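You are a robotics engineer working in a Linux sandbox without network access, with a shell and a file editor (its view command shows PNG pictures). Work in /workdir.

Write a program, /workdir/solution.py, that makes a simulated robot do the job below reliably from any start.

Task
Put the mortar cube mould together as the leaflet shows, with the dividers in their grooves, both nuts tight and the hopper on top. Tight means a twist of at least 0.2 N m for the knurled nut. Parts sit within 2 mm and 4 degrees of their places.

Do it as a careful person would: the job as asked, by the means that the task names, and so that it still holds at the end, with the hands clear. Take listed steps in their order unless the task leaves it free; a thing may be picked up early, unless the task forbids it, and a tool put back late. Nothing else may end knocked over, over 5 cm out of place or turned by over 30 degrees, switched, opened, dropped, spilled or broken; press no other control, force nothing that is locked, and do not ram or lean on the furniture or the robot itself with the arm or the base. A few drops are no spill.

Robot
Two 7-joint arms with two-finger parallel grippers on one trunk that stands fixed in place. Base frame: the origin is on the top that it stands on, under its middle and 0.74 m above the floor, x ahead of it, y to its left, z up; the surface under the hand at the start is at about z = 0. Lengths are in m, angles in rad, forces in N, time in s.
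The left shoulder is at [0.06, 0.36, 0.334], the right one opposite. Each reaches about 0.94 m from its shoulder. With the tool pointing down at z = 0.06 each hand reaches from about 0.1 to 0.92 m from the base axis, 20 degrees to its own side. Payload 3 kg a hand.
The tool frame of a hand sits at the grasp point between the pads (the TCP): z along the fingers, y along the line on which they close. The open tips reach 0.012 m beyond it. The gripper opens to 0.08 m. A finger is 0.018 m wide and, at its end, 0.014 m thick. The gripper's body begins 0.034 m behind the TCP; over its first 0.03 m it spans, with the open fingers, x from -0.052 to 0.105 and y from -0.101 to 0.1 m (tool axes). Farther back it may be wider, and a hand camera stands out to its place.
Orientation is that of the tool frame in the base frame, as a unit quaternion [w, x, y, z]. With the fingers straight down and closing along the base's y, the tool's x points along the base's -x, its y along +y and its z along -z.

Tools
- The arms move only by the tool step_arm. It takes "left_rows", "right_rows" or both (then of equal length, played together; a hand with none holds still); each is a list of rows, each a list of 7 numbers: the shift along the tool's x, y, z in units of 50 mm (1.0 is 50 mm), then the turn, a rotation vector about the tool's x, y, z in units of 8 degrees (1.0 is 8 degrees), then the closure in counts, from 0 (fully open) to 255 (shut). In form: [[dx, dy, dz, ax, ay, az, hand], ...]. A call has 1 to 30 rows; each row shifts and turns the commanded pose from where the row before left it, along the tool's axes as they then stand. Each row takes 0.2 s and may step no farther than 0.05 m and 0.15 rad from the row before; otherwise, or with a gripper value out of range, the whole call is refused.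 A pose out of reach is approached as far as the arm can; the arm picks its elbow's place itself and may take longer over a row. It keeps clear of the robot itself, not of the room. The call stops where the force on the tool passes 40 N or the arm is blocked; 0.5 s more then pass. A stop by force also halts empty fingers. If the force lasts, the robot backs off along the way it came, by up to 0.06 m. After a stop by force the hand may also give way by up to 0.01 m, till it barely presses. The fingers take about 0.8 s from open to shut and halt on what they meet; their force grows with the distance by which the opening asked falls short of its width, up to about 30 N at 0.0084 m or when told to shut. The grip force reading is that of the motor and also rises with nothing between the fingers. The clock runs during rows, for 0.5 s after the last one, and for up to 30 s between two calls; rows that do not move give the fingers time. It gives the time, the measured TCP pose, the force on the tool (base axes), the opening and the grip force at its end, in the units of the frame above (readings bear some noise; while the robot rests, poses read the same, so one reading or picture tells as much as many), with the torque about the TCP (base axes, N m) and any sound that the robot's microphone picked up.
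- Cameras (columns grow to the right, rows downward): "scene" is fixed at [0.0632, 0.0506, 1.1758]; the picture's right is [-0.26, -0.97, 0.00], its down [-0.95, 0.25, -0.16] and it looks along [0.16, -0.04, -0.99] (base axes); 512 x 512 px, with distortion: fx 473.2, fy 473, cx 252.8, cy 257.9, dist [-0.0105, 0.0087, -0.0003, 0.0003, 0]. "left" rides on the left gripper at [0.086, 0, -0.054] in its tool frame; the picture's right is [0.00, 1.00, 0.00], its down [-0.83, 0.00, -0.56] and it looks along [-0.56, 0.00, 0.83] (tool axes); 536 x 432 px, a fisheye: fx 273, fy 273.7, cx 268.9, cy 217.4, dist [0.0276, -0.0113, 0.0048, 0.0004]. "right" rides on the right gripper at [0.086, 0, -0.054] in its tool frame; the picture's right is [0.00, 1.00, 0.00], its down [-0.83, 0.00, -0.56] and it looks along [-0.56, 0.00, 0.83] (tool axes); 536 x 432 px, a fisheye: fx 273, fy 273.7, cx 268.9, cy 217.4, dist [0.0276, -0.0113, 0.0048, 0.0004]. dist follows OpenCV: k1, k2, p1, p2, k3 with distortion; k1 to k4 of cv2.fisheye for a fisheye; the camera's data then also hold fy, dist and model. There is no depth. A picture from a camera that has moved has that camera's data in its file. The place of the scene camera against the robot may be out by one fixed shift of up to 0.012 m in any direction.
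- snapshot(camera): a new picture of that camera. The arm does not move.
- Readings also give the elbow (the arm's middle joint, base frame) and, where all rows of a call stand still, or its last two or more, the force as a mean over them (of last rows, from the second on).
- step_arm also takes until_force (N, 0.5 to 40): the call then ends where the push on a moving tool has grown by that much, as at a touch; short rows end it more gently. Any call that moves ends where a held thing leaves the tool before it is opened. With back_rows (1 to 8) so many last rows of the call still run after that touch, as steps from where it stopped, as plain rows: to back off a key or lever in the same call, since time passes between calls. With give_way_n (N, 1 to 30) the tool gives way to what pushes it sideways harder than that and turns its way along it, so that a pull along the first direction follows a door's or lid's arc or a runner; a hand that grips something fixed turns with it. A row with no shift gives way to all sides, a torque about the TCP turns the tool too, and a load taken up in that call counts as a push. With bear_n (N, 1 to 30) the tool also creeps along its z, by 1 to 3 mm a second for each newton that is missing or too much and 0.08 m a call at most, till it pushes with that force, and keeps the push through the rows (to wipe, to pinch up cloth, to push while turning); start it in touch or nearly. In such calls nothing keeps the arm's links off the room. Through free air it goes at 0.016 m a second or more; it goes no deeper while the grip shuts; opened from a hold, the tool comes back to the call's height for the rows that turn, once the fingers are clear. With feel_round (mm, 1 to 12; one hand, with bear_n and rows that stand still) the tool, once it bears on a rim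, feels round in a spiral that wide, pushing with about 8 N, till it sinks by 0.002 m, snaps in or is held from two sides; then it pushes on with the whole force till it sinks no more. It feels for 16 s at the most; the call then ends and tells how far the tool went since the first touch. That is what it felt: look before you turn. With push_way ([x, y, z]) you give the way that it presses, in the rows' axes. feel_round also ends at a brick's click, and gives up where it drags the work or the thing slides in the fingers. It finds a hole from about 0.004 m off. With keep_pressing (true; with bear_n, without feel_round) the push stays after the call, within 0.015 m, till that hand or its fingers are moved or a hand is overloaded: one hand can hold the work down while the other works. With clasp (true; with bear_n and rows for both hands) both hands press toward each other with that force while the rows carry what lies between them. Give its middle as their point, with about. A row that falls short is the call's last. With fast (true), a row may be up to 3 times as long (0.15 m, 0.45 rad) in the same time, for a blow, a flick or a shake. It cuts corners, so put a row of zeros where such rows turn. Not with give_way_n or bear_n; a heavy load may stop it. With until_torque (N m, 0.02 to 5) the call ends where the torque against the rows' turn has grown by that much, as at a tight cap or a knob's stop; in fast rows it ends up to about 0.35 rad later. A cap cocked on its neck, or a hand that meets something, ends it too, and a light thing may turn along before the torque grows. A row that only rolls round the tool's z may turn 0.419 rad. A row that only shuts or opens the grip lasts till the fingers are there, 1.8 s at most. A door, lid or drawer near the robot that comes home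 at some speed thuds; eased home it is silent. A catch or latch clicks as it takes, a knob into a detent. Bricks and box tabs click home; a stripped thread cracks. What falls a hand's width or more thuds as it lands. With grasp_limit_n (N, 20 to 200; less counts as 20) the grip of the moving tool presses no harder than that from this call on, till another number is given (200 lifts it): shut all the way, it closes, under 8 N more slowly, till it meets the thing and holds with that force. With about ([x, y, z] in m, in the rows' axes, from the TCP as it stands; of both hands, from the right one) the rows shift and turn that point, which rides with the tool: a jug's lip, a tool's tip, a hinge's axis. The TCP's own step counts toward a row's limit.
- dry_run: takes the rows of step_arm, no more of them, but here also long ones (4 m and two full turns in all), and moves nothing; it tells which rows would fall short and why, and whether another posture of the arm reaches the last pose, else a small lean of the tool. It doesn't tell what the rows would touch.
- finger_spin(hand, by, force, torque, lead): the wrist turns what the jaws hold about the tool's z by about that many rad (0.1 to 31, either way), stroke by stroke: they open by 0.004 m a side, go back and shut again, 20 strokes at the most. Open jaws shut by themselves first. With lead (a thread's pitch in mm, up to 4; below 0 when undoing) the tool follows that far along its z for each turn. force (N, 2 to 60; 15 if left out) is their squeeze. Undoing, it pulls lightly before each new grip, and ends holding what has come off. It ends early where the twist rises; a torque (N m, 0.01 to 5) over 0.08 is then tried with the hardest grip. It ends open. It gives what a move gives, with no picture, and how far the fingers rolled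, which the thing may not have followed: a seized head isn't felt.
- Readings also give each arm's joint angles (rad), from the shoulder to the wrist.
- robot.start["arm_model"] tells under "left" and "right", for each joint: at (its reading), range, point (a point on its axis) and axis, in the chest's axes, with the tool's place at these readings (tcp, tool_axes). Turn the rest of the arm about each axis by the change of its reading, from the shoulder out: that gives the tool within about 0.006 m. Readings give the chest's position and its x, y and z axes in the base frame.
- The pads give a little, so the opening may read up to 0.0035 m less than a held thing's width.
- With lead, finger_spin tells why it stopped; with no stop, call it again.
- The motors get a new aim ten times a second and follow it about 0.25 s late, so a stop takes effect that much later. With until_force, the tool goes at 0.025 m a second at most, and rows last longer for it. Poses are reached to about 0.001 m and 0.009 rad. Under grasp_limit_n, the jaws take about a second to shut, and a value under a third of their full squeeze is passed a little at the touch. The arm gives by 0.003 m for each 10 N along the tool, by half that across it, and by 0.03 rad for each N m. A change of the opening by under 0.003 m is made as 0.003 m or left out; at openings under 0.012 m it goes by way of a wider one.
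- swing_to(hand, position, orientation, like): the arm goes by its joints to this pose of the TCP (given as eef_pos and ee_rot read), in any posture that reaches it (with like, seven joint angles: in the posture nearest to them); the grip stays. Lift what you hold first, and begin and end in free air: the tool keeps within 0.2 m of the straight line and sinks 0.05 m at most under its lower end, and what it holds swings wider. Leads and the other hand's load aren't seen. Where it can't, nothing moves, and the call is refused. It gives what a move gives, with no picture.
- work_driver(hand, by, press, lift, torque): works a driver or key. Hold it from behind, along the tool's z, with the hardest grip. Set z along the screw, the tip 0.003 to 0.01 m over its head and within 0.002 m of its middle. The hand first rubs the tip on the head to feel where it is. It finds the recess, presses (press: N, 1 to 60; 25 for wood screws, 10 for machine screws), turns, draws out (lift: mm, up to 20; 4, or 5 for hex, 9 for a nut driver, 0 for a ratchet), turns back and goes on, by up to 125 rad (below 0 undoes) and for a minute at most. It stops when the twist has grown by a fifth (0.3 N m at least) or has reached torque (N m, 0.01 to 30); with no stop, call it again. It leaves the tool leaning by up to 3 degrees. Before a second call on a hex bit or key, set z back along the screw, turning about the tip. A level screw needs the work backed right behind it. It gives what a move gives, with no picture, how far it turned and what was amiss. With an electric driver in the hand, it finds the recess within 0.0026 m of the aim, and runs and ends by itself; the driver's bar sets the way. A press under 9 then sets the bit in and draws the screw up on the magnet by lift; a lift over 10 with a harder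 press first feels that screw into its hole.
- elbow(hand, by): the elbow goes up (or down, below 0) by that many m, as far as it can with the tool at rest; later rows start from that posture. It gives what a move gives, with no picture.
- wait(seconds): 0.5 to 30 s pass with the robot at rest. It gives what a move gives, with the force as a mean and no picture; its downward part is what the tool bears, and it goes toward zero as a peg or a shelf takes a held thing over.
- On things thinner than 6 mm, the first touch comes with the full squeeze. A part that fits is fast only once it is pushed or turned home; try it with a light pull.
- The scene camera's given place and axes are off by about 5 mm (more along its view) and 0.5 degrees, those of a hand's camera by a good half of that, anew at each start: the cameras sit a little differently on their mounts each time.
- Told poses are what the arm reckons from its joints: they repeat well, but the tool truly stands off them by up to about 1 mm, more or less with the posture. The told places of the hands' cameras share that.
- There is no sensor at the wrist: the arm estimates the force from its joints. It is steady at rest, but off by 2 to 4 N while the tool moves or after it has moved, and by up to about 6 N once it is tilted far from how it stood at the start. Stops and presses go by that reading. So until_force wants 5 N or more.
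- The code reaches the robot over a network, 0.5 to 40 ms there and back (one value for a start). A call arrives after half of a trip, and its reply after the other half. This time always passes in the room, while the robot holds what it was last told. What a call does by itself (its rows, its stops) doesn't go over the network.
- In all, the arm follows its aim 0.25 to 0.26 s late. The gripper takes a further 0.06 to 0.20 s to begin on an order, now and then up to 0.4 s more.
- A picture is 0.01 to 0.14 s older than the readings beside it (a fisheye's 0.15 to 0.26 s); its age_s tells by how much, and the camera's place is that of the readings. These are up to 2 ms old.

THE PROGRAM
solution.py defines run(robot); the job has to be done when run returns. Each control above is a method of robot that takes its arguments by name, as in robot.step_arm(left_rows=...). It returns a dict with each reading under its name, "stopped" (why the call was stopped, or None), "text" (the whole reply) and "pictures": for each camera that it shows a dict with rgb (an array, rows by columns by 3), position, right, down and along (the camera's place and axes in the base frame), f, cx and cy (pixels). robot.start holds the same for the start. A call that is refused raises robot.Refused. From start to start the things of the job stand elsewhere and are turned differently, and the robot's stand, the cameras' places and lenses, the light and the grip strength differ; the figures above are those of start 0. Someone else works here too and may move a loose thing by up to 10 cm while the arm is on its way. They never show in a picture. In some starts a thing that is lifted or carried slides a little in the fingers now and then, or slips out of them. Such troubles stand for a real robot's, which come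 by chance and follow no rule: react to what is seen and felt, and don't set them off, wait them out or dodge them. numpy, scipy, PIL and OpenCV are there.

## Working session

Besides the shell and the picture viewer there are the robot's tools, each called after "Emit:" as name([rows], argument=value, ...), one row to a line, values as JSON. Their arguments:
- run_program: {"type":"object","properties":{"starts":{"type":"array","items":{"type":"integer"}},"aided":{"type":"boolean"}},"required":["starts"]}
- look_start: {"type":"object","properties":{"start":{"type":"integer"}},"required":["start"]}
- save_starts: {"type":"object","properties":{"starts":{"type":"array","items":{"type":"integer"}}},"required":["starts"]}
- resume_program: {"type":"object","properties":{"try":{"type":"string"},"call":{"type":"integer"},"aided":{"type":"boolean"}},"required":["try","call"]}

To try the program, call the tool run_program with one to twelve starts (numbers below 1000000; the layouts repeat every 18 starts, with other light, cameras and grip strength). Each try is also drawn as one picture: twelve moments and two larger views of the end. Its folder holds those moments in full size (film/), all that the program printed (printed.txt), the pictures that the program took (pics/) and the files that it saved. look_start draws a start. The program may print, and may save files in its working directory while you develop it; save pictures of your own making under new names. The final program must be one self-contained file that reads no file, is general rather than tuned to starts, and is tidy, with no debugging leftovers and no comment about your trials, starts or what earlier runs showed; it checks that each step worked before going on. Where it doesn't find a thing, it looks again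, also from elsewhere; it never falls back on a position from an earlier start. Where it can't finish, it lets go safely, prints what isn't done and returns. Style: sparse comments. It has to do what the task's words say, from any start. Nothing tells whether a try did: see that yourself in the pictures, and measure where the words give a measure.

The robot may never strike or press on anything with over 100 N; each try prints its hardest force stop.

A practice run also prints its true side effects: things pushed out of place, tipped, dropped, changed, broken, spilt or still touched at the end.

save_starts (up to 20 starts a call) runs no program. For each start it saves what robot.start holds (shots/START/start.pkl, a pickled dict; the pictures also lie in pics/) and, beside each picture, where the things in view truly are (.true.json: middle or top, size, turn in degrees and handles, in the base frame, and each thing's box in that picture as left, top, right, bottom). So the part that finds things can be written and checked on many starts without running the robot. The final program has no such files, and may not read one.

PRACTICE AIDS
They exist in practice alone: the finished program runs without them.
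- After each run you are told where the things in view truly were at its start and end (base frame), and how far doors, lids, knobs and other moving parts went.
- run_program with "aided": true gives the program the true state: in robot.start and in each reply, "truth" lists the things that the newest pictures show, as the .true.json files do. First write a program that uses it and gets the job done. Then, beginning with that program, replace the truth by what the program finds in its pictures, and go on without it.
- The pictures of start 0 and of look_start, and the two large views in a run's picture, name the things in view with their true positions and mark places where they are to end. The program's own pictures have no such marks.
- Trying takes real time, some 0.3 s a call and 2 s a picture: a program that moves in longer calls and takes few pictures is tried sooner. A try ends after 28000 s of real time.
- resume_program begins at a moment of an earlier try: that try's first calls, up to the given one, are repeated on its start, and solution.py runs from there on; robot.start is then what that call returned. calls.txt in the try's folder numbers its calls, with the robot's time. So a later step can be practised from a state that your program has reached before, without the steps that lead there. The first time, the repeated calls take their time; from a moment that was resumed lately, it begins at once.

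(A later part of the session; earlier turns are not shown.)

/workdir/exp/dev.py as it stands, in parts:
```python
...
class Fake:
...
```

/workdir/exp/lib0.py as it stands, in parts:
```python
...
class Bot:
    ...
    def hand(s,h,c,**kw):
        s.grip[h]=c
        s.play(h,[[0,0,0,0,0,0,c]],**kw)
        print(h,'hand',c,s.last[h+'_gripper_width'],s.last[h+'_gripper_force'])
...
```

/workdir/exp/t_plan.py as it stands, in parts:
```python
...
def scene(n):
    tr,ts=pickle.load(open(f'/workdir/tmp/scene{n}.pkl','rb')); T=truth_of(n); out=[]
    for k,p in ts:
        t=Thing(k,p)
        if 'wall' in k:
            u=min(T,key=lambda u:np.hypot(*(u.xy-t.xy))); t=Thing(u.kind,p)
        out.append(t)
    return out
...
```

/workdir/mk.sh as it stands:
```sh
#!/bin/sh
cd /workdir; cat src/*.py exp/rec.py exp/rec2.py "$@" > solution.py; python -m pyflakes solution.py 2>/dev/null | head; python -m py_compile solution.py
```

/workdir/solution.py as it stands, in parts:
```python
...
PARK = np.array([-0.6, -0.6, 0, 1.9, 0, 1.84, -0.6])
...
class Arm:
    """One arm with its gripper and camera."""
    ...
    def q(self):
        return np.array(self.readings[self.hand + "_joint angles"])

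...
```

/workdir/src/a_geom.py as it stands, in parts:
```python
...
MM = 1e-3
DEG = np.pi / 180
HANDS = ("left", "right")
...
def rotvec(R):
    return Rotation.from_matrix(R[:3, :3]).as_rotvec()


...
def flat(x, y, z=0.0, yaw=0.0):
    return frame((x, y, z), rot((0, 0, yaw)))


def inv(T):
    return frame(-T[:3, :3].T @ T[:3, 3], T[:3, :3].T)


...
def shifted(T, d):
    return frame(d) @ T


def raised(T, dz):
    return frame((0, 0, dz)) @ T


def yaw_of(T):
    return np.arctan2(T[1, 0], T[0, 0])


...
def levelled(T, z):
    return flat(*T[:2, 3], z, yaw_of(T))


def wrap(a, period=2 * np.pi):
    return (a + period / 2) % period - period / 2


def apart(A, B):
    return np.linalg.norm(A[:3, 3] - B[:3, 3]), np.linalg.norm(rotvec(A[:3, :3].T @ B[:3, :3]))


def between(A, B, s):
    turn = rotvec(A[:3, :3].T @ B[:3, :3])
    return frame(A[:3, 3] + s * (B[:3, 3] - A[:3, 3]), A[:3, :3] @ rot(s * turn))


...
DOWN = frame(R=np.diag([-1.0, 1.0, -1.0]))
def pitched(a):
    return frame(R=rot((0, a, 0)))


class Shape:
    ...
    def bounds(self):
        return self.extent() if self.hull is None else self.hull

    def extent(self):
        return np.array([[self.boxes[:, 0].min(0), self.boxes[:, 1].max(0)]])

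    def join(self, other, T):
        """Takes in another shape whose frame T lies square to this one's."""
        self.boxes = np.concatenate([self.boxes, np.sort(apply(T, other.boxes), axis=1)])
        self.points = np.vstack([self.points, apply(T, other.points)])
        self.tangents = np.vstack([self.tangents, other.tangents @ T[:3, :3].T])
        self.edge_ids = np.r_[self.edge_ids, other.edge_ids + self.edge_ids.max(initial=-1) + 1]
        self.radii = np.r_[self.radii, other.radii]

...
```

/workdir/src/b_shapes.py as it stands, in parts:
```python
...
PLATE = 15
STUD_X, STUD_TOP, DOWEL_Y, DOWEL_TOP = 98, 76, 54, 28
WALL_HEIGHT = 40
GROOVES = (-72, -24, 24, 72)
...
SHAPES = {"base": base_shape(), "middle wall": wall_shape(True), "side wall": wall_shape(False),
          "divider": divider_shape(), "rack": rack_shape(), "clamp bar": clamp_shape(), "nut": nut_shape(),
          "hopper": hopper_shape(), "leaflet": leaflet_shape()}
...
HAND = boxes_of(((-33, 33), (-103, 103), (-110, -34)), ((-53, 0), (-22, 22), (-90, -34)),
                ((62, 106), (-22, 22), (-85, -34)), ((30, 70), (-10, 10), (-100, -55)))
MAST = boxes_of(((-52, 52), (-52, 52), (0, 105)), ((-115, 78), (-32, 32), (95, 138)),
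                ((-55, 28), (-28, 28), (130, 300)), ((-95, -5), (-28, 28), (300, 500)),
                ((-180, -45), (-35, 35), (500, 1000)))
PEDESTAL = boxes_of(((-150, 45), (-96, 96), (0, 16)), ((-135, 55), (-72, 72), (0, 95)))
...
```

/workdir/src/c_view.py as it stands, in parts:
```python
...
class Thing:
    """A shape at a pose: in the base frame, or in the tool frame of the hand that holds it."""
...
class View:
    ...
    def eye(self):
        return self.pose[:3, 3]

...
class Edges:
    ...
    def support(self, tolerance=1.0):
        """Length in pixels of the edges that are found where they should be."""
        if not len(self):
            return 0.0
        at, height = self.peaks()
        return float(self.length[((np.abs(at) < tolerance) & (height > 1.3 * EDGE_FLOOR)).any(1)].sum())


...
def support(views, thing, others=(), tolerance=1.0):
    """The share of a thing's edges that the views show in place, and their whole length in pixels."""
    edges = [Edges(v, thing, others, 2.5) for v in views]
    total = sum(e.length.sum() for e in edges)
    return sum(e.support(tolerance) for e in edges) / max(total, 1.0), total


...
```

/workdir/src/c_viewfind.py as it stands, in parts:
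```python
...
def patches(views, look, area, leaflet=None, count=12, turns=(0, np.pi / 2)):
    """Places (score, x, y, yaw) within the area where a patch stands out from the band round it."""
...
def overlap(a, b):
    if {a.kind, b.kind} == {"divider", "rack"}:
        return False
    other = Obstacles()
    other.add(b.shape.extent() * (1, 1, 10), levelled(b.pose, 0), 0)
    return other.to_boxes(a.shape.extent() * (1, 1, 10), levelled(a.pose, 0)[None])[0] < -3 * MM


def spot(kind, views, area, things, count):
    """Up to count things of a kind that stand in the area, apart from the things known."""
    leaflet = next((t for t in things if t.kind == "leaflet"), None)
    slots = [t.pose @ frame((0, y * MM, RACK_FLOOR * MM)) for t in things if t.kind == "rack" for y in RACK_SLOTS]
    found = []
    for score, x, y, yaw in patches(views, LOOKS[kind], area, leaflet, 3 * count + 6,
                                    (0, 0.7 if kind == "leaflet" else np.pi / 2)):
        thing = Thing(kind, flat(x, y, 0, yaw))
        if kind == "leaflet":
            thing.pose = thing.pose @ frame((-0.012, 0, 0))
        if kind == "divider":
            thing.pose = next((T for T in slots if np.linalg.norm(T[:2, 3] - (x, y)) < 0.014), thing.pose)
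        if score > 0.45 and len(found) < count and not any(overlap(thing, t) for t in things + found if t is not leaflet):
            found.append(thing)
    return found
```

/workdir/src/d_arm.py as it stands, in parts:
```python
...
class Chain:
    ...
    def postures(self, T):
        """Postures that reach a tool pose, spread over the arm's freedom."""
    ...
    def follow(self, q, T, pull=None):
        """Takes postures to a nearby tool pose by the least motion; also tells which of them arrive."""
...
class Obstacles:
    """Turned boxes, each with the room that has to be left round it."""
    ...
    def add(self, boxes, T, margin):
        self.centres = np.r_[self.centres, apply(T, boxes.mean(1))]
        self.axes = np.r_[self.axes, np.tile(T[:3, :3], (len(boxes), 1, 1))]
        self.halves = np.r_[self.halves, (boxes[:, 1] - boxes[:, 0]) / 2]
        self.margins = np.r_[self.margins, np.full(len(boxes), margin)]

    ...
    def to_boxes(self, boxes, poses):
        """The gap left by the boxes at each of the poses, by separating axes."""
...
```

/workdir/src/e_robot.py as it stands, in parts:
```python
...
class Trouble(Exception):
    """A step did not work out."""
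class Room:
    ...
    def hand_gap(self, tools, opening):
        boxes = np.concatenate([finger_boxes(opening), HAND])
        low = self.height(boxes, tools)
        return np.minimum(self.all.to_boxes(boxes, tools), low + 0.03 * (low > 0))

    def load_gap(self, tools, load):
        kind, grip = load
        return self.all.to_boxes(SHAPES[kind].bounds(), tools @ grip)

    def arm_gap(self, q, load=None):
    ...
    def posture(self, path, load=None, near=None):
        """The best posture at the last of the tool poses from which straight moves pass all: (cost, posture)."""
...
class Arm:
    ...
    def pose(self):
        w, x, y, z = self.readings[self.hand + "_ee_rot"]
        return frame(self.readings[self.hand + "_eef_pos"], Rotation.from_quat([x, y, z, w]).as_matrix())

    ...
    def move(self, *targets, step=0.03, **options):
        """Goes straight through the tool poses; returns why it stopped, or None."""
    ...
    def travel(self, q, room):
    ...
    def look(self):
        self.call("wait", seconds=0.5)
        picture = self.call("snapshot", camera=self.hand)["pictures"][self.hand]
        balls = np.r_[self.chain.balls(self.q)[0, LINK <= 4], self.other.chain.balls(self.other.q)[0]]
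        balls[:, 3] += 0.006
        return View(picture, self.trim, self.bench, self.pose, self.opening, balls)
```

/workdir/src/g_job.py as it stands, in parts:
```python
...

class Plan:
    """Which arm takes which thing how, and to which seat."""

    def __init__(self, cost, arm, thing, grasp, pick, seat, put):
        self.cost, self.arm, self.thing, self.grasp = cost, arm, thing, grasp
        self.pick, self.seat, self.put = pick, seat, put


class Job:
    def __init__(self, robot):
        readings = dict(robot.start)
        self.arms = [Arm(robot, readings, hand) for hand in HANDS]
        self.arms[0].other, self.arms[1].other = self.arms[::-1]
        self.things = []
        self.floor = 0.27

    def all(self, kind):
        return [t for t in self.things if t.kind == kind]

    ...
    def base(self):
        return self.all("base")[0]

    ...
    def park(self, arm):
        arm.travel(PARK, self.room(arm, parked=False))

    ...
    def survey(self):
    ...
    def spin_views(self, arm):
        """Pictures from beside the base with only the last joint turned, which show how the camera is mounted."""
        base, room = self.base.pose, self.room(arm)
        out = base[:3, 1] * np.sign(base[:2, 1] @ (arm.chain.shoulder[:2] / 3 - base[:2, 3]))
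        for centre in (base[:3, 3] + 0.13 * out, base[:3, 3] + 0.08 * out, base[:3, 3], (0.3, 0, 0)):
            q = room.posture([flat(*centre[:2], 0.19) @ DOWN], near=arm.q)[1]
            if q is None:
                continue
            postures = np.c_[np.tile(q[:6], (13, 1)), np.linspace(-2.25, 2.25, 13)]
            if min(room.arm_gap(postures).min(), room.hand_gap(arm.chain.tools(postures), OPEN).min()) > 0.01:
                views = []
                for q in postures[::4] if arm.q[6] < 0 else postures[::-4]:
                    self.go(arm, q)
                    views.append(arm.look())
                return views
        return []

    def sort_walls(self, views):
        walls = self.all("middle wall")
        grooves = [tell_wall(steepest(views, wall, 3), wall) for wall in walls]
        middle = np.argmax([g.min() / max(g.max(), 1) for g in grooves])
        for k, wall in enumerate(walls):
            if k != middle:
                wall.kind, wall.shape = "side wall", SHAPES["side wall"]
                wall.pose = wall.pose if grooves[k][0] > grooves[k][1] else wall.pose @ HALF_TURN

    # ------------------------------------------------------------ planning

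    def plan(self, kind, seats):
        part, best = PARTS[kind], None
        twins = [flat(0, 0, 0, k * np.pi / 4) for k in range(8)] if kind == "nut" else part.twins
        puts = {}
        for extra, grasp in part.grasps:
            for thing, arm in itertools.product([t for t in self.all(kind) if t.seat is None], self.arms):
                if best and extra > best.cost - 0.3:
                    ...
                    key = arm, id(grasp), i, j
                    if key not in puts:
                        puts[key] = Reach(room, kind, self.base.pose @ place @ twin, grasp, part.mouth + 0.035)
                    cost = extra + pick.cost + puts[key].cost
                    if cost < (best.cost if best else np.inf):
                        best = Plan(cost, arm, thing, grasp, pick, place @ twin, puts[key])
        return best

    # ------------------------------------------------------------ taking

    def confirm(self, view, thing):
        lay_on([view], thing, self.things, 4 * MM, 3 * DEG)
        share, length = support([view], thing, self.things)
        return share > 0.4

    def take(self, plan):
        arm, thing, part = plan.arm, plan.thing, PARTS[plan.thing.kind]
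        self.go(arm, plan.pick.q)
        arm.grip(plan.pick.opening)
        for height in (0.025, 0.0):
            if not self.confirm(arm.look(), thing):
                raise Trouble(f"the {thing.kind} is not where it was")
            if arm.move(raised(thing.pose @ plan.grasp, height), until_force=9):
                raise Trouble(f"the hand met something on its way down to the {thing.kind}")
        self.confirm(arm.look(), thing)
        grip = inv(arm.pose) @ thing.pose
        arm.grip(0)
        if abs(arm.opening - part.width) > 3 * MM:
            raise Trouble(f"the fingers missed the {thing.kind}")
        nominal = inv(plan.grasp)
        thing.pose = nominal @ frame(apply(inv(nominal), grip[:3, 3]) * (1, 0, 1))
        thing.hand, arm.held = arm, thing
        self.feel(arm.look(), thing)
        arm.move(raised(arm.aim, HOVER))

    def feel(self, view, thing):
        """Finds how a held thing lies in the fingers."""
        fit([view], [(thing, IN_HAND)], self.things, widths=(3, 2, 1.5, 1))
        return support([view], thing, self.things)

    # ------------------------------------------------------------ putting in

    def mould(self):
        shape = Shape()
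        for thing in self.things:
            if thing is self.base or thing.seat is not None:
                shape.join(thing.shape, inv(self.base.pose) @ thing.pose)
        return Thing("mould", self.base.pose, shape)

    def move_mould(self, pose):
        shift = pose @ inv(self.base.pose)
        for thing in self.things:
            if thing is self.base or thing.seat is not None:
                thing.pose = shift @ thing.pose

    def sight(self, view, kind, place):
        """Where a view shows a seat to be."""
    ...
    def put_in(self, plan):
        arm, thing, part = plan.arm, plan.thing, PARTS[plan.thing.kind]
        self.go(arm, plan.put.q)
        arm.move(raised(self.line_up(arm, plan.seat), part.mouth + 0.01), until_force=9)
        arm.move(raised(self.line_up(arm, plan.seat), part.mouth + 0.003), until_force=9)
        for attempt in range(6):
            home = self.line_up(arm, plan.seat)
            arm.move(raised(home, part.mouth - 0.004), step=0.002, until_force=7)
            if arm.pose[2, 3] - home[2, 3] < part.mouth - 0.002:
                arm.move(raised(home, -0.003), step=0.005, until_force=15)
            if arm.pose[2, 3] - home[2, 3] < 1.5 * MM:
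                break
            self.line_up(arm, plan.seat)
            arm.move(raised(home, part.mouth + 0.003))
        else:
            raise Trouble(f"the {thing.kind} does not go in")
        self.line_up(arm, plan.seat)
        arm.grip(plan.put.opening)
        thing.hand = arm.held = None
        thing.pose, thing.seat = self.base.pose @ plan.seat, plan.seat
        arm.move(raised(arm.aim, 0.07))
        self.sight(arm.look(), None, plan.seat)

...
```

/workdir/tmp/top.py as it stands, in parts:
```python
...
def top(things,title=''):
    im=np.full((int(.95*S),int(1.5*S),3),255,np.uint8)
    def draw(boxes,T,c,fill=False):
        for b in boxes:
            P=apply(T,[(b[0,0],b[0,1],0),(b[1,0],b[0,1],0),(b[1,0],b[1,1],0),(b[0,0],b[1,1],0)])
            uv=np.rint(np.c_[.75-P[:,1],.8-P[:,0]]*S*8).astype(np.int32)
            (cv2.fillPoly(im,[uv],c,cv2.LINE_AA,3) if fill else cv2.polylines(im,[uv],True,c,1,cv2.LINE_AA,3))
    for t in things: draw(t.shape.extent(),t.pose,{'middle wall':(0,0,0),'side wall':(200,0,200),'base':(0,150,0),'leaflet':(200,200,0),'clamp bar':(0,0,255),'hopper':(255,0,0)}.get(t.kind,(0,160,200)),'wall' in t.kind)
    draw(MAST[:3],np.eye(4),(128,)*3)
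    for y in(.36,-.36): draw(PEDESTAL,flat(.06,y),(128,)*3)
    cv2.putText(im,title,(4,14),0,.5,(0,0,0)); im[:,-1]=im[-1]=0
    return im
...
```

```bash
cd /workdir && cat > src/f_plan.py <<'E'


# ---------------------------------------------------------------- where and how to take hold

class Part:
    """How a kind of part is gripped and put in, in mm and degrees.

    Grasps that are not steady enough to fit the part serve to fetch it out to a better place."""

    def __init__(self, width, tips, jaws, mouth, places, pitches, more_places=(), twins=(0, 180)):
        self.width, self.tips, self.jaws, self.mouth = width * MM, tips, np.array(jaws) * MM, mouth * MM
        self.twins = [flat(0, 0, 0, yaw * DEG) for yaw in twins]
        self.grasps = self.listed(places, pitches)
        self.fetches = self.listed([*places, *more_places], (0, 10, -10, 20, -20, 32, -32, 45))

    def listed(self, places, pitches):
        grasps = []
        for (cost, x, y, yaw), pitch in itertools.product(places, pitches):
            a = pitch * DEG
            z = self.tips + 12 * np.cos(a) + 9 * abs(np.sin(a))
            grasps.append((cost + (pitch / 22) ** 2, flat(x * MM, y * MM, z * MM, yaw * DEG) @ DOWN @ pitched(a)))
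        return sorted(grasps, key=lambda grasp: grasp[0])


def along(*offsets):
    return [((x / 36) ** 2, x, 0, yaw) for x in {*offsets, *(-x for x in offsets)} for yaw in (0, 180)]


# Width in the jaws, height of the finger tips, openings to try, height over its seat at which the part first touches.
ROUND = range(0, 360, 45)
PARTS = {
    "middle wall": Part(14, 22, (36, 24), STUD_TOP - PLATE, along(0, 24, 46), (0, 10, -10, 20, 32), along(64, 84, 98)),
    "side wall": Part(14, 20, (36, 24), DOWEL_TOP - PLATE, along(0, 24, 46), (0, 10, -10, 20, 32), along(64, 84, 98), (0,)),
    "divider": Part(7.7, 24, (20,), WALL_HEIGHT, along(0), (0, 10, -10, 20, -20, 32, 42), along(12)),
    "clamp bar": Part(20, 9.8, (42, 30), STUD_TOP - PLATE - WALL_HEIGHT, along(0, 25), (0, 10, 20, 32), along(42, 58)),
    "nut": Part(26.4, 2.5, (46, 36), 11, [(0, 0, 0, yaw) for yaw in ROUND], (0,), twins=ROUND),
    "hopper": Part(3, 14, (24,), 7, [(0, 0, y, yaw) for y in (48.5, -48.5) for yaw in (0, 180)], (0, 10, 20, -10))}
HOVER = 0.085
EXITS = [[(0, 0, HOVER)]] + [[(0, 0, 0.045), (x, y, 0.05), (x, y, HOVER)]
                             for x, y in ((0.06, 0), (0.045, 0.045), (0.045, -0.045), (0, 0.06), (0, -0.06))]


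def seat(x, y, z, yaw=0):
    return flat(x * MM, y * MM, z * MM, yaw * DEG)


TOP = PLATE + WALL_HEIGHT
STEPS = [("middle wall", [seat(0, 0, PLATE)]),
         ("side wall", [seat(0, DOWEL_Y, PLATE, 180), seat(0, -DOWEL_Y, PLATE)]),
         ("divider", [seat(x, DOWEL_Y / 2, PLATE, 90) for x in GROOVES]),
         ("divider", [seat(x, -DOWEL_Y / 2, PLATE, 90) for x in GROOVES]),
         ("clamp bar", [seat(x, 0, TOP - 8, 90) for x in (STUD_X, -STUD_X)]),
         ("nut", [seat(x, 0, TOP + 10) for x in (STUD_X, -STUD_X)]),
         ("hopper", [seat(0, 0, TOP - 7)])]


class Reach:
    """How an arm gets to a grasp on a part and away again: the cost, the opening, the way and the posture at its end.

    A seat is left straight upward by rise; a place on the bench by the first exit that is free."""

    def __init__(self, room, kind, pose, grasp, rise=None):
        self.cost, self.opening, self.way, self.q = np.inf, None, None, None
        tool, load = pose @ grasp, (kind, inv(grasp))
        if not 0.1 < np.linalg.norm(tool[:2, 3] - room.arm.chain.shoulder[:2]) < 0.93:
            return
        if room.hand_gap(tool[None], PARTS[kind].jaws[-1])[0] < 0 or not np.isfinite(room.posture([tool], load)[0]):
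            return
        own = Obstacles()
        own.add(SHAPES[kind].bounds(), pose, 0.001)
        for k, way in enumerate([[(0, 0, rise)]] if rise else EXITS):
            path = [tool] + [shifted(tool, step) for step in way]
            tools = np.array([between(A, B, s) for A, B in zip(path, path[1:]) for s in np.linspace(0, 1, 5)])
            carried = room.load_gap(tools, load)
            if not rise and carried.min() < min(carried[0] - MM, 0):
                continue
            gaps = [min(room.hand_gap(tools, jaws).min(), own.to_boxes(HAND, tools).min() + 0.004) for jaws in PARTS[kind].jaws]
            costs = [0.3 * i + 150 * max(0.006 - gap, 0) if gap > 0 else np.inf for i, gap in enumerate(gaps)]
            if np.isfinite(min(costs)):
                strain, self.q = room.posture(path, load, room.arm.q)
                if self.q is not None:
                    self.cost = min(costs) + strain + (k > 0)
                    self.opening, self.way = PARTS[kind].jaws[np.argmin(costs)], way
                    return


class Plan:
    """Which arm takes which thing how, and to which seat or else to which place on the bench."""

    def __init__(self, cost, arm, thing, grasp, pick, put, seat=None, place=None):
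        self.cost, self.arm, self.thing, self.grasp = cost, arm, thing, grasp
        self.pick, self.put, self.seat, self.place = pick, put, seat, place


class Planner:
    """Chooses what to do next for one step of the leaflet."""

    def __init__(self, job, kind, seats):
        self.job, self.kind, self.part = job, kind, PARTS[kind]
        self.seats = [place @ twin for place in seats for twin in self.part.twins]
        self.loose = [t for t in job.all(kind) if t.seat is None]
        self.rooms = {(arm, thing): job.room(arm, thing) for arm in job.arms for thing in self.loose}
        self.puts = {}

    def put(self, arm, thing, grasp):
        """The best seat for a grasp, and the reach for it."""
        if (arm, id(grasp)) not in self.puts:
            reaches = [Reach(self.rooms[arm, thing], self.kind, self.job.base.pose @ place, grasp, self.part.mouth + 0.035)
                       for place in self.seats]
            self.puts[arm, id(grasp)] = min(zip(self.seats, reaches), key=lambda pair: pair[1].cost)
        return self.puts[arm, id(grasp)]

    def direct(self, things, pose=None, limit=np.inf):
        best = None
        for (extra, grasp), thing, arm in itertools.product(self.part.grasps, things, self.job.arms):
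            if extra + 0.3 > limit:
                break
            pick = Reach(self.rooms[arm, thing], self.kind, thing.pose if pose is None else pose, grasp)
            if extra + pick.cost < limit:
                place, put = self.put(arm, thing, grasp)
                if extra + pick.cost + put.cost < limit:
                    limit = extra + pick.cost + put.cost
                    best = Plan(limit, arm, thing, grasp, pick, put, seat=place)
        return best

    def free_places(self, room, near):
        places = np.array([flat(x, y, 0, yaw * DEG) for x in np.arange(0.16, 0.6, 0.04)
                           for y in np.arange(-0.64, 0.65, 0.04) for yaw in ROUND])
        places = places[room.all.to_boxes(SHAPES[self.kind].extent() * (1, 1, 3), places) > 0.022]
        xy = places[:, :2, 3]
        cramped = sum(np.maximum(0.3 - np.linalg.norm(xy - (0.04, y), axis=1), 0) for y in (-0.36, 0, 0.36))
        turned = np.abs(wrap(np.arctan2(places[:, 1, 0], places[:, 0, 0]) - yaw_of(near)))
        return places[np.argsort(6 * cramped + np.linalg.norm(xy - near[:2, 3], axis=1) + 0.05 * turned)]

    def fetch(self, limit):
        """A plan that takes a part to a place from where it can be fitted."""
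        picks = []
        for (extra, grasp), thing, arm in itertools.product(self.part.fetches, self.loose, self.job.arms):
            if picks and extra / 2 > min(p[0] for p in picks) + 1:
                break
            pick = Reach(self.rooms[arm, thing], self.kind, thing.pose, grasp)
            if extra / 2 + pick.cost + 3 < limit:
                picks.append((extra / 2 + pick.cost, arm, thing, grasp, pick))
        for cost, arm, thing, grasp, pick in sorted(picks, key=lambda p: p[0])[:4]:
            room, tries = self.rooms[arm, thing], 0
            for place in self.free_places(room, thing.pose)[:300]:
                put = Reach(room, self.kind, place, grasp, 0.06)
                if put.cost < 2:
                    then = self.direct([thing], place, min(limit - cost, 3 + tries / 2))
                    if then:
                        return Plan(cost + then.cost, arm, thing, grasp, pick, put, place=place)
                    tries += 1
                    if tries > 12:
                        break
        return None

    def best(self):
        plan = self.direct(self.loose)
        if plan and plan.cost < 7:
            return plan
        return self.fetch(plan.cost - 1 if plan else np.inf) or plan
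E
python - <<'E'
p='/workdir/src/g_job.py'; s=open(p).read()
i=s.index("class Plan:"); j=s.index("class Job:"); s=s[:i]+s[j:]
i=s.index("    # ------------------------------------------------------------ planning"); j=s.index("    # ------------------------------------------------------------ taking"); s=s[:i]+s[j:]
s=s.replace('''        arm.travel(PARK, self.room(arm, parked=False))''','''        if np.abs(arm.q - PARK).max() > 0.12:
            arm.travel(PARK, self.room(arm, parked=False))''')
s=s.replace("np.linspace(-2.25, 2.25, 13)","np.linspace(-3.1, 1.55, 13)").replace("if arm.q[6] < 0 else","if arm.q[6] < -0.8 else")
s=s.replace('''        shift = pose @ inv(self.base.pose)
        for thing in self.things:
            if thing is self.base or thing.seat is not None:
                thing.pose = shift @ thing.pose
''','''        self.base.pose = pose
        for thing in self.things:
            if thing.seat is not None:
                thing.pose = pose @ thing.seat
''')
open(p,'w').write(s)
E
cat > exp/t_job.py <<'E'
# offline: plans and routes of the whole job, with arms that teleport
exec(open('/workdir/exp/t_plan.py').read().split("if __name__")[0])
def setq(a,q):
    T=a.chain.tools(q)[0]; a.readings[a.hand+'_joint angles']=list(q); a.readings[a.hand+'_eef_pos']=list(T[:3,3])
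    x,y,z,w=Rotation.from_matrix(T[:3,:3]).as_quat(); a.readings[a.hand+'_ee_rot']=[w,x,y,z]; a.aim=T
SW=[0,0.]
def _swing(a,q): SW[0]+=1; SW[1]+=np.abs(q-a.q)[:6].max(); setq(a,q)
Arm.swing=_swing
def slide(a,*Ts):
    for T in Ts:
        A=a.pose; n=int(apart(A,T)[0]/.02)+1
        for k in range(n): setq(a,a.chain.follow(a.q,between(A,T,(k+1)/n))[0][0])
def sim(n,things=None,steps=STEPS):
    job=Job(Fake(n)); job.things=things or scene(n); job.floor=0; t0=time.time(); line=f'{n}:'; SW[:]=0,0; slow=0
    for a in job.arms: setq(a,PARK)
    for kind,seats in steps:
        seats=list(seats); line+=f' | {kind[:3]}'
        for _ in range(8):
            if not seats: break
            t1=time.time(); p=Planner(job,kind,seats).best(); slow=max(slow,time.time()-t1)
            if p is None:
                t=[t for t in job.all(kind) if t.seat is None][0]; line+=f' NONE{t.xy}'; t.seat=seats.pop(0); t.pose=job.base.pose@t.seat; continue
            a,t,g=p.arm,p.thing,p.grasp; pit=round(np.arcsin(g[2,0])/DEG)
            line+=f' {a.hand[0].upper()}{p.cost:.1f}'+(f'p{pit}' if pit else '')+(f'o{g[0,3]*1e3:.0f}' if abs(g[0,3])>.01 else '')+('f' if abs(p.pick.q[4])>1.5 else '')+('F' if abs(p.put.q[4])>1.5 else '')+('w' if len(p.pick.way)>1 else '')+('>' if p.seat is None else '')
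            def go(q,tag):
                try: job.go(a,q); return ''
                except Trouble: setq(a.other,PARK); setq(a,q); return ' NOWAY'+tag
            line+=go(p.pick.q,'1'); a.readings[a.hand+'_gripper_width']=PARTS[kind].width
            a.held=t; t.hand=a; t.pose=inv(g)
            line+=go(p.put.q,'2'); a.readings[a.hand+'_gripper_width']=p.put.opening
            a.held=t.hand=None; t.seat=p.seat; t.pose=p.place if p.seat is None else job.base.pose@p.seat
            slide(a,raised(t.pose@g,.07))
            if p.seat is not None: seats=[s for s in seats if np.linalg.norm(s[:3,3]-p.seat[:3,3])>MM]
    print(line,f'| {time.time()-t0:.0f}s max plan {slow:.0f}s swings {SW[0]} {SW[1]:.0f}rad',flush=True)
if __name__=='__main__':
    for n in map(int,sys.argv[1:]): sim(n)
E
export OMP_NUM_THREADS=1; timeout 550 python exp/t_job.py 0 1 2 3 4 5 7 8 > tmp/o1 2>&1 & timeout 550 python exp/t_job.py 9 10 11 12 13 14 15 16 17 > tmp/o2 2>&1; wait; cat tmp/o1 tmp/o2
```

```text
0: | mid L1.4o-24 | sid R0.6p-10 L3.6p10o64> R1.0p-10 | div L0.8 L0.4p-10 L0.8 L0.8 | div R0.8 L0.0 L0.9 L0.3 | cla R2.2p10o25 L3.6p20o-42> R0.9 | nut L0.3 L0.3 | hop R0.2 | 23s max plan 3s swings 59 56rad
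1: | mid L3.9p20o-64> R0.4 | sid L0.8p10 R1.6p-10 | div L0.8 L0.9 R0.9 R1.0p-10 | div L1.0 L0.3p10 NONE[0.31 0.22] R0.0 | cla L0.9 R1.8p10o25 | nut R0.3 R2.1p20> R0.4 | hop R0.1 | 24s max plan 2s swings 56 50rad
2: | mid R2.5o-24 NOWAY1 NOWAY2 | sid L0.9p-10 R0.9p10o24 | div L0.7 L0.8 L0.8 L0.0 | div R0.9 R1.3p-10 R1.9p-10 R1.5p-20 | cla L0.9 R0.9 | nut L0.3 R1.1 | hop L0.1 | 41s max plan 5s swings 51 48rad
3: | mid R0.1 | sid R1.8p10 R5.0p20o46 | div R0.8 R0.8 L0.8 L0.2 | div R0.9 R0.2 NONE[ 0.31 -0.19] L0.0 | cla L0.9 R5.4p32o-58fF> R0.9 | nut L0.3 L1.5p-20> L0.3 | hop R0.1 | 18s max plan 3s swings 52 41rad
4: | mid R3.3p10fw | sid L1.1p10 L3.4p10o24f | div R0.8 R0.8 R1.4 R2.2p10 | div L2.8p20 L4.5p-20 L6.4p-10fF L9.6p-10o12f> L5.7p-20F | cla L1.2 L5.3p10o25F | nut L0.5 NONE[0.43 0.6 ] | hop R0.1 | 49s max plan 7s swings 56 67rad
5: | mid L0.1 | sid R0.7p-10 L0.9p10 | div L0.8 L0.8 L0.8 L0.0 | div R1.2p-10 R1.0 R1.5p-10 R1.9p-20 | cla R0.9 L0.9 | nut L1.1 L1.6 | hop L0.1 | 27s max plan 4s swings 48 43rad
7: | mid L1.4o24 | sid L1.2o-24 R1.9 | div L0.5 R0.8 R1.0p10 R1.1p-10 | div R0.0 R1.6p-10 R1.2p-10o12> R0.2 L0.0 | cla R0.9 L1.2 | nut R2.7w R1.2p-20> R0.3 | hop R0.1 | 19s max plan 2s swings 54 46rad
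8: | mid L3.5p-32o64F> L0.6p10 | sid L2.9p10f L3.8p20o24 | div L0.8 L0.8 L0.9 L0.0 | div R1.3 R1.9p-20 R2.7p20 L3.4p32 | cla L0.9 R3.5p20o58> R1.6p10o25 | nut L0.3 L0.3 | hop L0.1 | 40s max plan 4s swings 57 53rad
9: | mid L1.8o46 | sid R0.5 L0.9 | div R0.8 R0.8 R0.9 L0.1 | div L1.3p10 L2.8p10 R3.3p-10f L0.5 | cla L0.9 L3.5p10o-25 | nut R0.3 R0.6 | hop L0.2 | 22s max plan 3s swings 54 48rad
10: | mid L1.1p10o-24 | sid L0.1 R0.7 | div R0.8 L0.8 L0.0 L0.8 | div L0.0 R0.8 R0.0 R0.1 | cla L1.4p10 NONE[-0.    0.22] | nut L0.3 R2.2w | hop L0.1 | 16s max plan 3s swings 43 34rad
11: | mid L0.9o24 | sid R0.1 R0.9o24 | div R0.8 L0.1 L1.0 R1.0p-10 | div R0.0 L1.3p-10 L1.3p10 R1.4p20 | cla L0.9 R0.9 | nut R0.4 L3.1fw | hop R0.1 | 22s max plan 3s swings 51 45rad
12: | mid R0.1 | sid L0.1 L2.7p10f | div L0.8 R0.8 R0.8 L0.0 | div L1.1 L1.3 L1.7p-10 L2.4p-10 | cla L0.9 R5.2p32o25 | nut L0.3 L1.3 | hop L0.1 | 16s max plan 2s swings 51 46rad
13: | mid L0.3p10 | sid R1.2p-10o24 R2.1p10f | div R0.7 L0.8 L0.8 R1.6p10 | div L1.1p10 L0.0 R1.1p-10 R0.8p10 | cla L1.2 R4.8p-20o-58> L2.4p10o-25 | nut L0.3 R1.0 | hop R0.1 | 30s max plan 6s swings 51 50rad
14: | mid R0.1 | sid L0.1 R2.8p-10o24w | div R0.8 R0.0 L0.8 R0.8 | div R0.0 L0.9 L0.9 L0.1 | cla L2.3p10o25 L3.3p10f | nut L0.3 L0.9p-10> L0.3 | hop L0.1 | 19s max plan 4s swings 48 41rad
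15: | mid R0.3 | sid R0.4 L7.5p45o-64> L1.3p10 | div R0.8 R0.8 R0.9 L0.1 | div L1.3p10 L1.5p-10 L1.5p10 L1.1p20 | cla L0.9 L0.9 | nut L0.3 L3.7fw | hop L0.1 | 22s max plan 3s swings 49 42rad
16: | mid R0.4 | sid L0.3 L0.1 | div L0.8 L0.8 L0.8 L0.0 | div R0.8 R0.8 L0.9 L0.2 | cla L0.9 R0.9 | nut L0.3 R1.0 | hop L0.2 | 17s max plan 3s swings 48 39rad
17: | mid L1.8o24w | sid R0.6 R1.0p10 | div R0.7 R0.8 R0.8 R0.9 | div L0.0 R1.0 R1.6p-10 R0.2 | cla L1.4o-25 L1.7p10o25 | nut L0.3 R0.8p10> L0.3 | hop R0.1 | 20s max plan 3s swings 53 40rad
```

```bash
cd /workdir && cat > tmp/dbg3.py <<'E'
exec(open('/workdir/exp/t_job.py').read().split("if __name__")[0])
def built(n,upto):
    job=Job(Fake(n)); job.things=scene(n); job.floor=0
    for a in job.arms: setq(a,PARK)
    for kind,seats in STEPS[:upto]:
        for s in seats:
            t=[t for t in job.all(kind) if t.seat is None][0]; t.seat=s; t.pose=job.base.pose@s
    return job
if __name__=='__main__':
  for n in (1,3):
    job=built(n,2); print(n,job.base.xy,yaw_of(job.base.pose)/DEG,job.all('leaflet')[0].xy,yaw_of(job.all('leaflet')[0].pose)/DEG)
    for s in STEPS[3][1]:
        for a in job.arms:
            room=job.room(a); line=f'{(job.base.pose@s)[:2,3]} {a.hand:5} '
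            for c,g in PARTS['divider'].grasps:
                T=job.base.pose@s@g; line+=f' {room.hand_gap(T[None],.02)[0]*1e3:.0f}/{Reach(room,"divider",job.base.pose@s,g,.075).cost:.1f}'
            print(line)
  job=built(4,5); print(job.base.xy,yaw_of(job.base.pose)/DEG)
  for s in STEPS[5][1]:
    for a in job.arms:
        room=job.room(a); line=f'{(job.base.pose@s)[:2,3]} {a.hand:5} '
        for c,g in PARTS['nut'].grasps:
            T=job.base.pose@s@g; q=a.chain.postures(T); line+=f' {room.hand_gap(T[None],.036)[0]*1e3:.0f}/{room.arm_gap(q).max()*1e3 if len(q) else np.nan:.0f}/{Reach(room,"nut",job.base.pose@s,g,.05).cost:.1f}'
        print(line)
E
python tmp/dbg3.py
```

```text
Traceback (most recent call last):
  File "/workdir/tmp/dbg3.py", line 1, in <module>
    exec(open('/workdir/exp/t_job.py').read().split("if __name__")[0])
    ~~~~^^^^^^^^^^^^^^^^^^^^^^^^^^^^^^^^^^^^^^^^^^^^^^^^^^^^^^^^^^^^^^
  File "<string>", line 2
    exec(open('/workdir/exp/t_plan.py').read().split("
                                                     ^
SyntaxError: unterminated string literal (detected at line 2)
```

```bash
cd /workdir && sed -i '1s/.*/exec(open("\/workdir\/exp\/t_job.py").read().rsplit("if __name__",1)[0])/' tmp/dbg3.py && python tmp/dbg3.py
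```

```text
1 [0.35 0.  ] -84.97869867573438 [0.55 0.  ] -4.832021388254025
[0.32 0.07] left   8/0.0 8/0.0 4/0.3 8/0.1 8/0.2 4/0.3 1/0.8 6/0.7 6/0.6 1/0.8 -4/inf 5/1.0 -9/inf 3/1.4
[0.32 0.07] right  8/0.0 8/0.0 4/0.3 8/0.0 8/0.0 4/0.3 1/0.8 6/0.1 6/0.2 1/0.8 -4/inf 5/0.6 -9/inf 3/1.2
[0.32 0.02] left   8/0.0 8/0.0 4/0.3 8/0.1 8/0.1 4/0.3 1/0.8 6/0.3 6/0.3 1/0.8 -2/inf 5/0.8 -4/inf 3/1.3
[0.32 0.02] right  8/0.0 8/0.0 4/0.3 8/0.0 8/0.1 4/0.3 1/0.8 6/0.2 6/0.2 1/0.8 -2/inf 5/0.8 -4/inf 3/1.4
[ 0.32 -0.02] left   8/0.0 8/0.0 4/0.3 8/0.1 8/0.0 4/0.3 1/0.8 6/0.2 6/0.2 1/0.8 -2/inf 5/0.6 -4/inf 3/1.1
[ 0.32 -0.02] right  8/0.0 8/0.0 4/0.3 8/0.1 8/0.1 4/0.3 1/0.8 6/0.3 6/0.3 1/0.8 -2/inf 5/1.0 -4/inf 3/1.5
[ 0.33 -0.07] left   8/0.0 8/0.0 4/0.3 8/0.0 8/0.1 4/0.3 1/0.8 6/0.1 6/0.1 1/0.8 -4/inf 5/0.5 -9/inf 3/1.0
[ 0.33 -0.07] right  8/0.0 8/0.0 4/0.3 8/0.2 8/0.1 4/0.3 1/0.8 6/0.5 6/0.5 1/0.8 -4/inf 5/0.8 -9/inf 3/1.7
3 [0.46 0.05] -86.69036756586054 [0.57 0.02] -7.628347455411012
[0.42 0.12] left   8/0.0 8/0.0 4/0.3 8/0.0 8/0.0 4/0.3 1/0.8 6/0.2 6/0.2 1/0.8 -4/inf 5/0.5 -9/inf 3/1.8
[0.42 0.12] right  8/0.0 8/0.0 4/0.3 8/0.0 8/0.0 4/0.3 1/0.8 6/0.1 6/0.1 1/0.8 -4/inf 5/0.4 -9/inf 3/1.1
[0.43 0.07] left   8/0.0 8/0.0 4/0.3 8/0.0 8/0.0 4/0.3 1/0.8 6/0.2 6/0.2 1/0.8 -2/inf 5/0.4 -4/inf 3/1.6
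[0.43 0.07] right  8/0.0 8/0.0 4/0.3 8/0.0 8/0.0 4/0.3 1/0.8 6/0.1 6/0.1 1/0.8 -2/inf 5/0.5 -4/inf 3/1.3
[0.43 0.02] left   8/0.0 8/0.0 4/0.3 8/0.0 8/0.0 4/0.3 1/0.8 6/0.1 6/0.1 1/0.8 -2/inf 5/0.7 -4/inf 3/1.4
[0.43 0.02] right  8/0.0 8/0.0 4/0.3 8/0.0 8/0.0 4/0.3 1/0.8 6/0.1 6/0.1 1/0.8 -2/inf 5/0.6 -4/inf 3/1.5
[ 0.43 -0.03] left   8/0.0 8/0.0 4/0.3 8/0.0 8/0.0 4/0.3 1/0.8 6/0.1 6/0.1 1/0.8 -4/inf 5/0.5 -9/inf 3/1.2
[ 0.43 -0.03] right  8/0.0 8/0.0 4/0.3 8/0.0 8/0.0 4/0.3 1/0.8 6/0.1 6/0.1 1/0.8 -4/inf 5/0.4 -9/inf 3/1.6
[0.3  0.29] -30.545577146653564
[0.39 0.24] left   1/70/0.9 1/89/0.9 7/65/0.2 1/51/1.4 1/65/0.9 1/48/0.9 7/65/0.2 1/51/0.9
[0.39 0.24] right  1/70/0.8 1/88/0.8 7/65/0.0 1/51/0.8 1/65/0.8 1/48/0.8 7/65/0.0 1/51/1.1
[0.22 0.34] left   1/-13/inf 1/-13/inf 7/-14/inf 1/-16/inf 1/-12/inf 1/-11/inf 7/-14/inf 1/-16/inf
[0.22 0.34] right  1/-51/inf 1/-16/inf 7/-16/inf 1/-18/inf 1/-18/inf 1/-17/inf 7/-17/inf 1/-16/inf
```

```bash
cd /workdir && python - <<'E'
p='/workdir/src/g_job.py'; s=open(p).read()
i=s.index("    def take(self"); j=s.index("    def feel(self")
s=s[:i]+'''    def take(self, plan):
        arm, thing, part = plan.arm, plan.thing, PARTS[plan.thing.kind]
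        self.go(arm, plan.pick.q)
        arm.grip(plan.pick.opening)
        clear = thing.shape.extent()[0, 1, 2] + (7 - part.tips) * MM
        for steps in (plan.pick.way[-2::-1] + [(0, 0, clear)], [(0, 0, 0)]):
            if not self.confirm(arm.look(), thing):
                raise Trouble(f"the {thing.kind} is not where it was")
            if arm.move(*[shifted(thing.pose @ plan.grasp, step) for step in steps], until_force=9):
                raise Trouble(f"the hand met something on its way down to the {thing.kind}")
        self.confirm(arm.look(), thing)
        grip = inv(arm.pose) @ thing.pose
        arm.grip(0)
        if abs(arm.opening - part.width) > 3 * MM:
            raise Trouble(f"the fingers missed the {thing.kind}")
        thing.pose = shifted(inv(plan.grasp), (grip[:3, 3] - inv(plan.grasp)[:3, 3]) * (1, 0, 1))
        thing.hand, arm.held = arm, thing
        self.feel(arm.look(), thing)
        arm.move(*[shifted(arm.aim, step) for step in plan.pick.way])

    def set_down(self, plan):
        arm, thing = plan.arm, plan.thing
        self.go(arm, plan.put.q)
        for height in (0.012, -0.003):
            self.feel(arm.look(), thing)
            arm.move(raised(plan.place @ inv(thing.pose), height), step=0.01, until_force=9)
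        self.let_go(arm, plan.put.opening, levelled(arm.pose @ thing.pose, 0))
        self.confirm(arm.look(), thing)

    def let_go(self, arm, opening, pose):
        arm.grip(opening)
        arm.held.pose = pose
        arm.held.hand = arm.held = None
        arm.move(raised(arm.aim, 0.06))

'''+s[j:]
i=s.index("        arm.grip(plan.put.opening)\n        thing.hand = arm.held = None")
s=s[:i]+'''        thing.seat = plan.seat
        self.let_go(arm, plan.put.opening, self.base.pose @ plan.seat)
        self.sight(arm.look(), None, plan.seat)

    def vacant(self, seats):
        taken = [t.seat[:3, 3] for t in self.things if t.seat is not None]
        return [s for s in seats if all(np.linalg.norm(s[:3, 3] - p) > MM for p in taken)]

    def assemble(self):
        for kind, seats in STEPS[:5]:
            while self.vacant(seats):
                plan = Planner(self, kind, self.vacant(seats)).best()
                if plan is None:
                    raise Trouble(f"no way to take the {kind}")
                self.take(plan)
                if plan.seat is None:
                    self.set_down(plan)
                else:
                    self.put_in(plan)


def run(robot):
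    job = Job(robot)
    job.survey()
    job.assemble()
'''
open(p,'w').write(s)
p='/workdir/src/c_viewfind.py'; s=open(p).read()
s=s.replace('''    found = []
    for score, x, y, yaw in patches(''','''    found, robot = [], Obstacles()
    for boxes, y in ((MAST[:1], 0), (PEDESTAL, 0.36), (PEDESTAL, -0.36)):
        robot.add(boxes, flat(0.06 * (y != 0), y), 0)
    for score, x, y, yaw in patches(''')
s=s.replace('''        if score > 0.45 and len(found) < count and not any(overlap(thing, t) for t in things + found if t is not leaflet):
            found.append(thing)''','''        free = robot.to_boxes(thing.shape.extent(), thing.pose[None])[0] > -0.012
        if score > 0.45 and free and len(found) < count and not any(overlap(thing, t) for t in things + found if t is not leaflet):
            found.append(thing)''')
open(p,'w').write(s)
p='/workdir/src/f_plan.py'; s=open(p).read()
s=s.replace('Part(3, 14, (24,), 7,','Part(3, 14, (24,), 28,')
open(p,'w').write(s)
E
cat > exp/rec.py <<'E'


# dev recorder: saves every snapshot with readings, logs every call
import pickle as _pk, time as _tm, traceback as _tb
np.set_printoptions(suppress=True, linewidth=200, precision=2)
_call = Arm.call
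_count = [0]; _calls = [0]
def _log(*a): print(*a,file=open('log.txt','a'))
def _v(x,d=1): return '['+' '.join(f'{v:.{d}f}' for v in x)+']'
def _six(T): return _v(T[:3,3]*1e3)+_v(rotvec(T)/DEG)
def _logged(self, name, **kw):
    _calls[0]+=1
    try:
        r = _call(self, name, **kw)
    except Trouble as e:
        _log(f'!! REFUSED {name} {e}'); raise
    if name == 'snapshot':
        c = kw['camera']; p = dict(r['pictures'][c]); p['cam'] = c; p['truth'] = r.get('truth')
        p['read'] = {k: v for k, v in self.readings.items() if k not in ('pictures', 'truth', 'text', 'arm_model', 'scene', 'left', 'right')}
        _pk.dump(p, open(f's{_count[0]:03d}.pkl', 'wb')); line = f'snap s{_count[0]:03d} {c}'; _count[0] += 1
    elif 't' in r:
        h = self.hand
        opts = ' '.join(f'{k}={v:.3g}' if isinstance(v,float) else f'{k}={v}' for k, v in kw.items() if not k.endswith('_rows') and k not in ('position', 'orientation', 'like', 'hand'))
        line = f"c{_calls[0]} {r['t']:.0f}s {name} {h[0]} n={len(kw.get(h + '_rows', []))} {opts} p={_v(np.array(r[h + '_eef_pos']) * 1e3)} F={_v(r[h + '_wrist_force'])} Tz={r[h+'_torque'][2]} w={r[h + '_gripper_width']}"
        if 'like' in kw: line += f" J={_v(r[h + '_joint angles'], 2)} dq={np.abs(np.array(kw['like']) - r[h + '_joint angles']).max():.2f}"
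        extra = [l for l in r['text'].split('\n') if not l.startswith(('t:', 'left_', 'right_', 'chest', 'left joints', 'right joints'))]
        if extra: line += ' | ' + ' / '.join(extra).replace("the force on the tool changed by as much as was asked; the commanded pose now lies on the row's line, as far along as the tool got","touch")
    else:
        line = f"{name} {r['text']}"
    _log(line)
    return r
Arm.call = _logged
E
cat > exp/rec2.py <<'E'

def _wrap(cls,name,after):
    f=getattr(cls,name)
    def g(self,*a,**k):
        t0=_tm.process_time(); r=f(self,*a,**k); after(self,r,_tm.process_time()-t0,*a); return r
    setattr(cls,name,g)
_job=[None]; _grasp=[np.eye(4)]
def _state(job): return ({a.hand:(a.trim.copy(),a.bench.copy()) for a in job.arms},[(t.kind,t.pose,t.hand and t.hand.hand,t.seat) for t in job.things])
def _restore(job,f):
    tr,ts=_pk.load(open(f,'rb')); job.things=[]; job.floor=0.0
    for a in job.arms: a.trim[:],a.bench[:]=tr[a.hand]
    for k,p,h,s in ts:
        t=Thing(k,p); t.seat=s; job.things.append(t)
        if h: t.hand=job.arms[HANDS.index(h)]; t.hand.held=t; t.hand.closure=255
_init=Job.__init__
def _i(self,robot): _init(self,robot); _job[0]=self
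Job.__init__=_i
_look=Arm.look
def _lk(self):
    _pk.dump(_state(_job[0]),open(f'w{_count[0]:03d}.pkl','wb')); return _look(self)
Arm.look=_lk
def _sv(job,r,dt):
    _pk.dump(_state(job),open('survey.pkl','wb'))
    for a in job.arms: _log('# trim',a.hand,_six(a.trim))
    _log('# things',len(job.things),f'cpu {dt:.0f}')
_wrap(Job,'survey',_sv)
def _pl(pl,p,dt):
    _pk.dump(_state(_job[0]),open(f'c{_calls[0]}.pkl','wb'))
    if p: _grasp[0]=p.grasp
    _log(f'## c{_calls[0]} plan',pl.kind,p and f"{p.arm.hand} {p.cost:.1f} from {_v(p.thing.xy*1e3,0)} grasp {_v(p.grasp[:2,3]*1e3,0)} pitch {np.arcsin(p.grasp[2,0])/DEG:.0f} "+('seat '+_v(p.seat[:2,3]*1e3,0) if p.seat is not None else 'to '+_six(p.place)),f'cpu {dt:.0f}')
_wrap(Planner,'best',_pl)
_wrap(Job,'confirm',lambda job,r,dt,v,t:_log('# confirm',t.kind,r,_six(t.pose),_v(support([v],t,job.things),2)))
_wrap(Job,'feel',lambda job,r,dt,v,t:_log('# feel',t.kind,_six(_grasp[0]@t.pose),_v(support([v],t,job.things),2)))
_wrap(Job,'sight',lambda job,r,dt,v,k,p:_log('# sight',_v(job.seen[0],2),_six(job.seen[1]),'seat off',_six(inv(job.seen[1]@p)@r)))
_wrap(Job,'line_up',lambda job,r,dt,arm,p:_log('# part in seat frame',_six(inv(r@arm.held.pose)@arm.pose@arm.held.pose)))
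_run=run
def run(robot):
    try: _run(robot)
    except Exception as e:
        _log('!! '+_tb.format_exc()); print('FAILED',repr(e))
    _pk.dump(_state(_job[0]),open(f'c{_calls[0]}.pkl','wb')); _log(f'## c{_calls[0]} end')
E
./mk.sh
```

```text
(no output)
```

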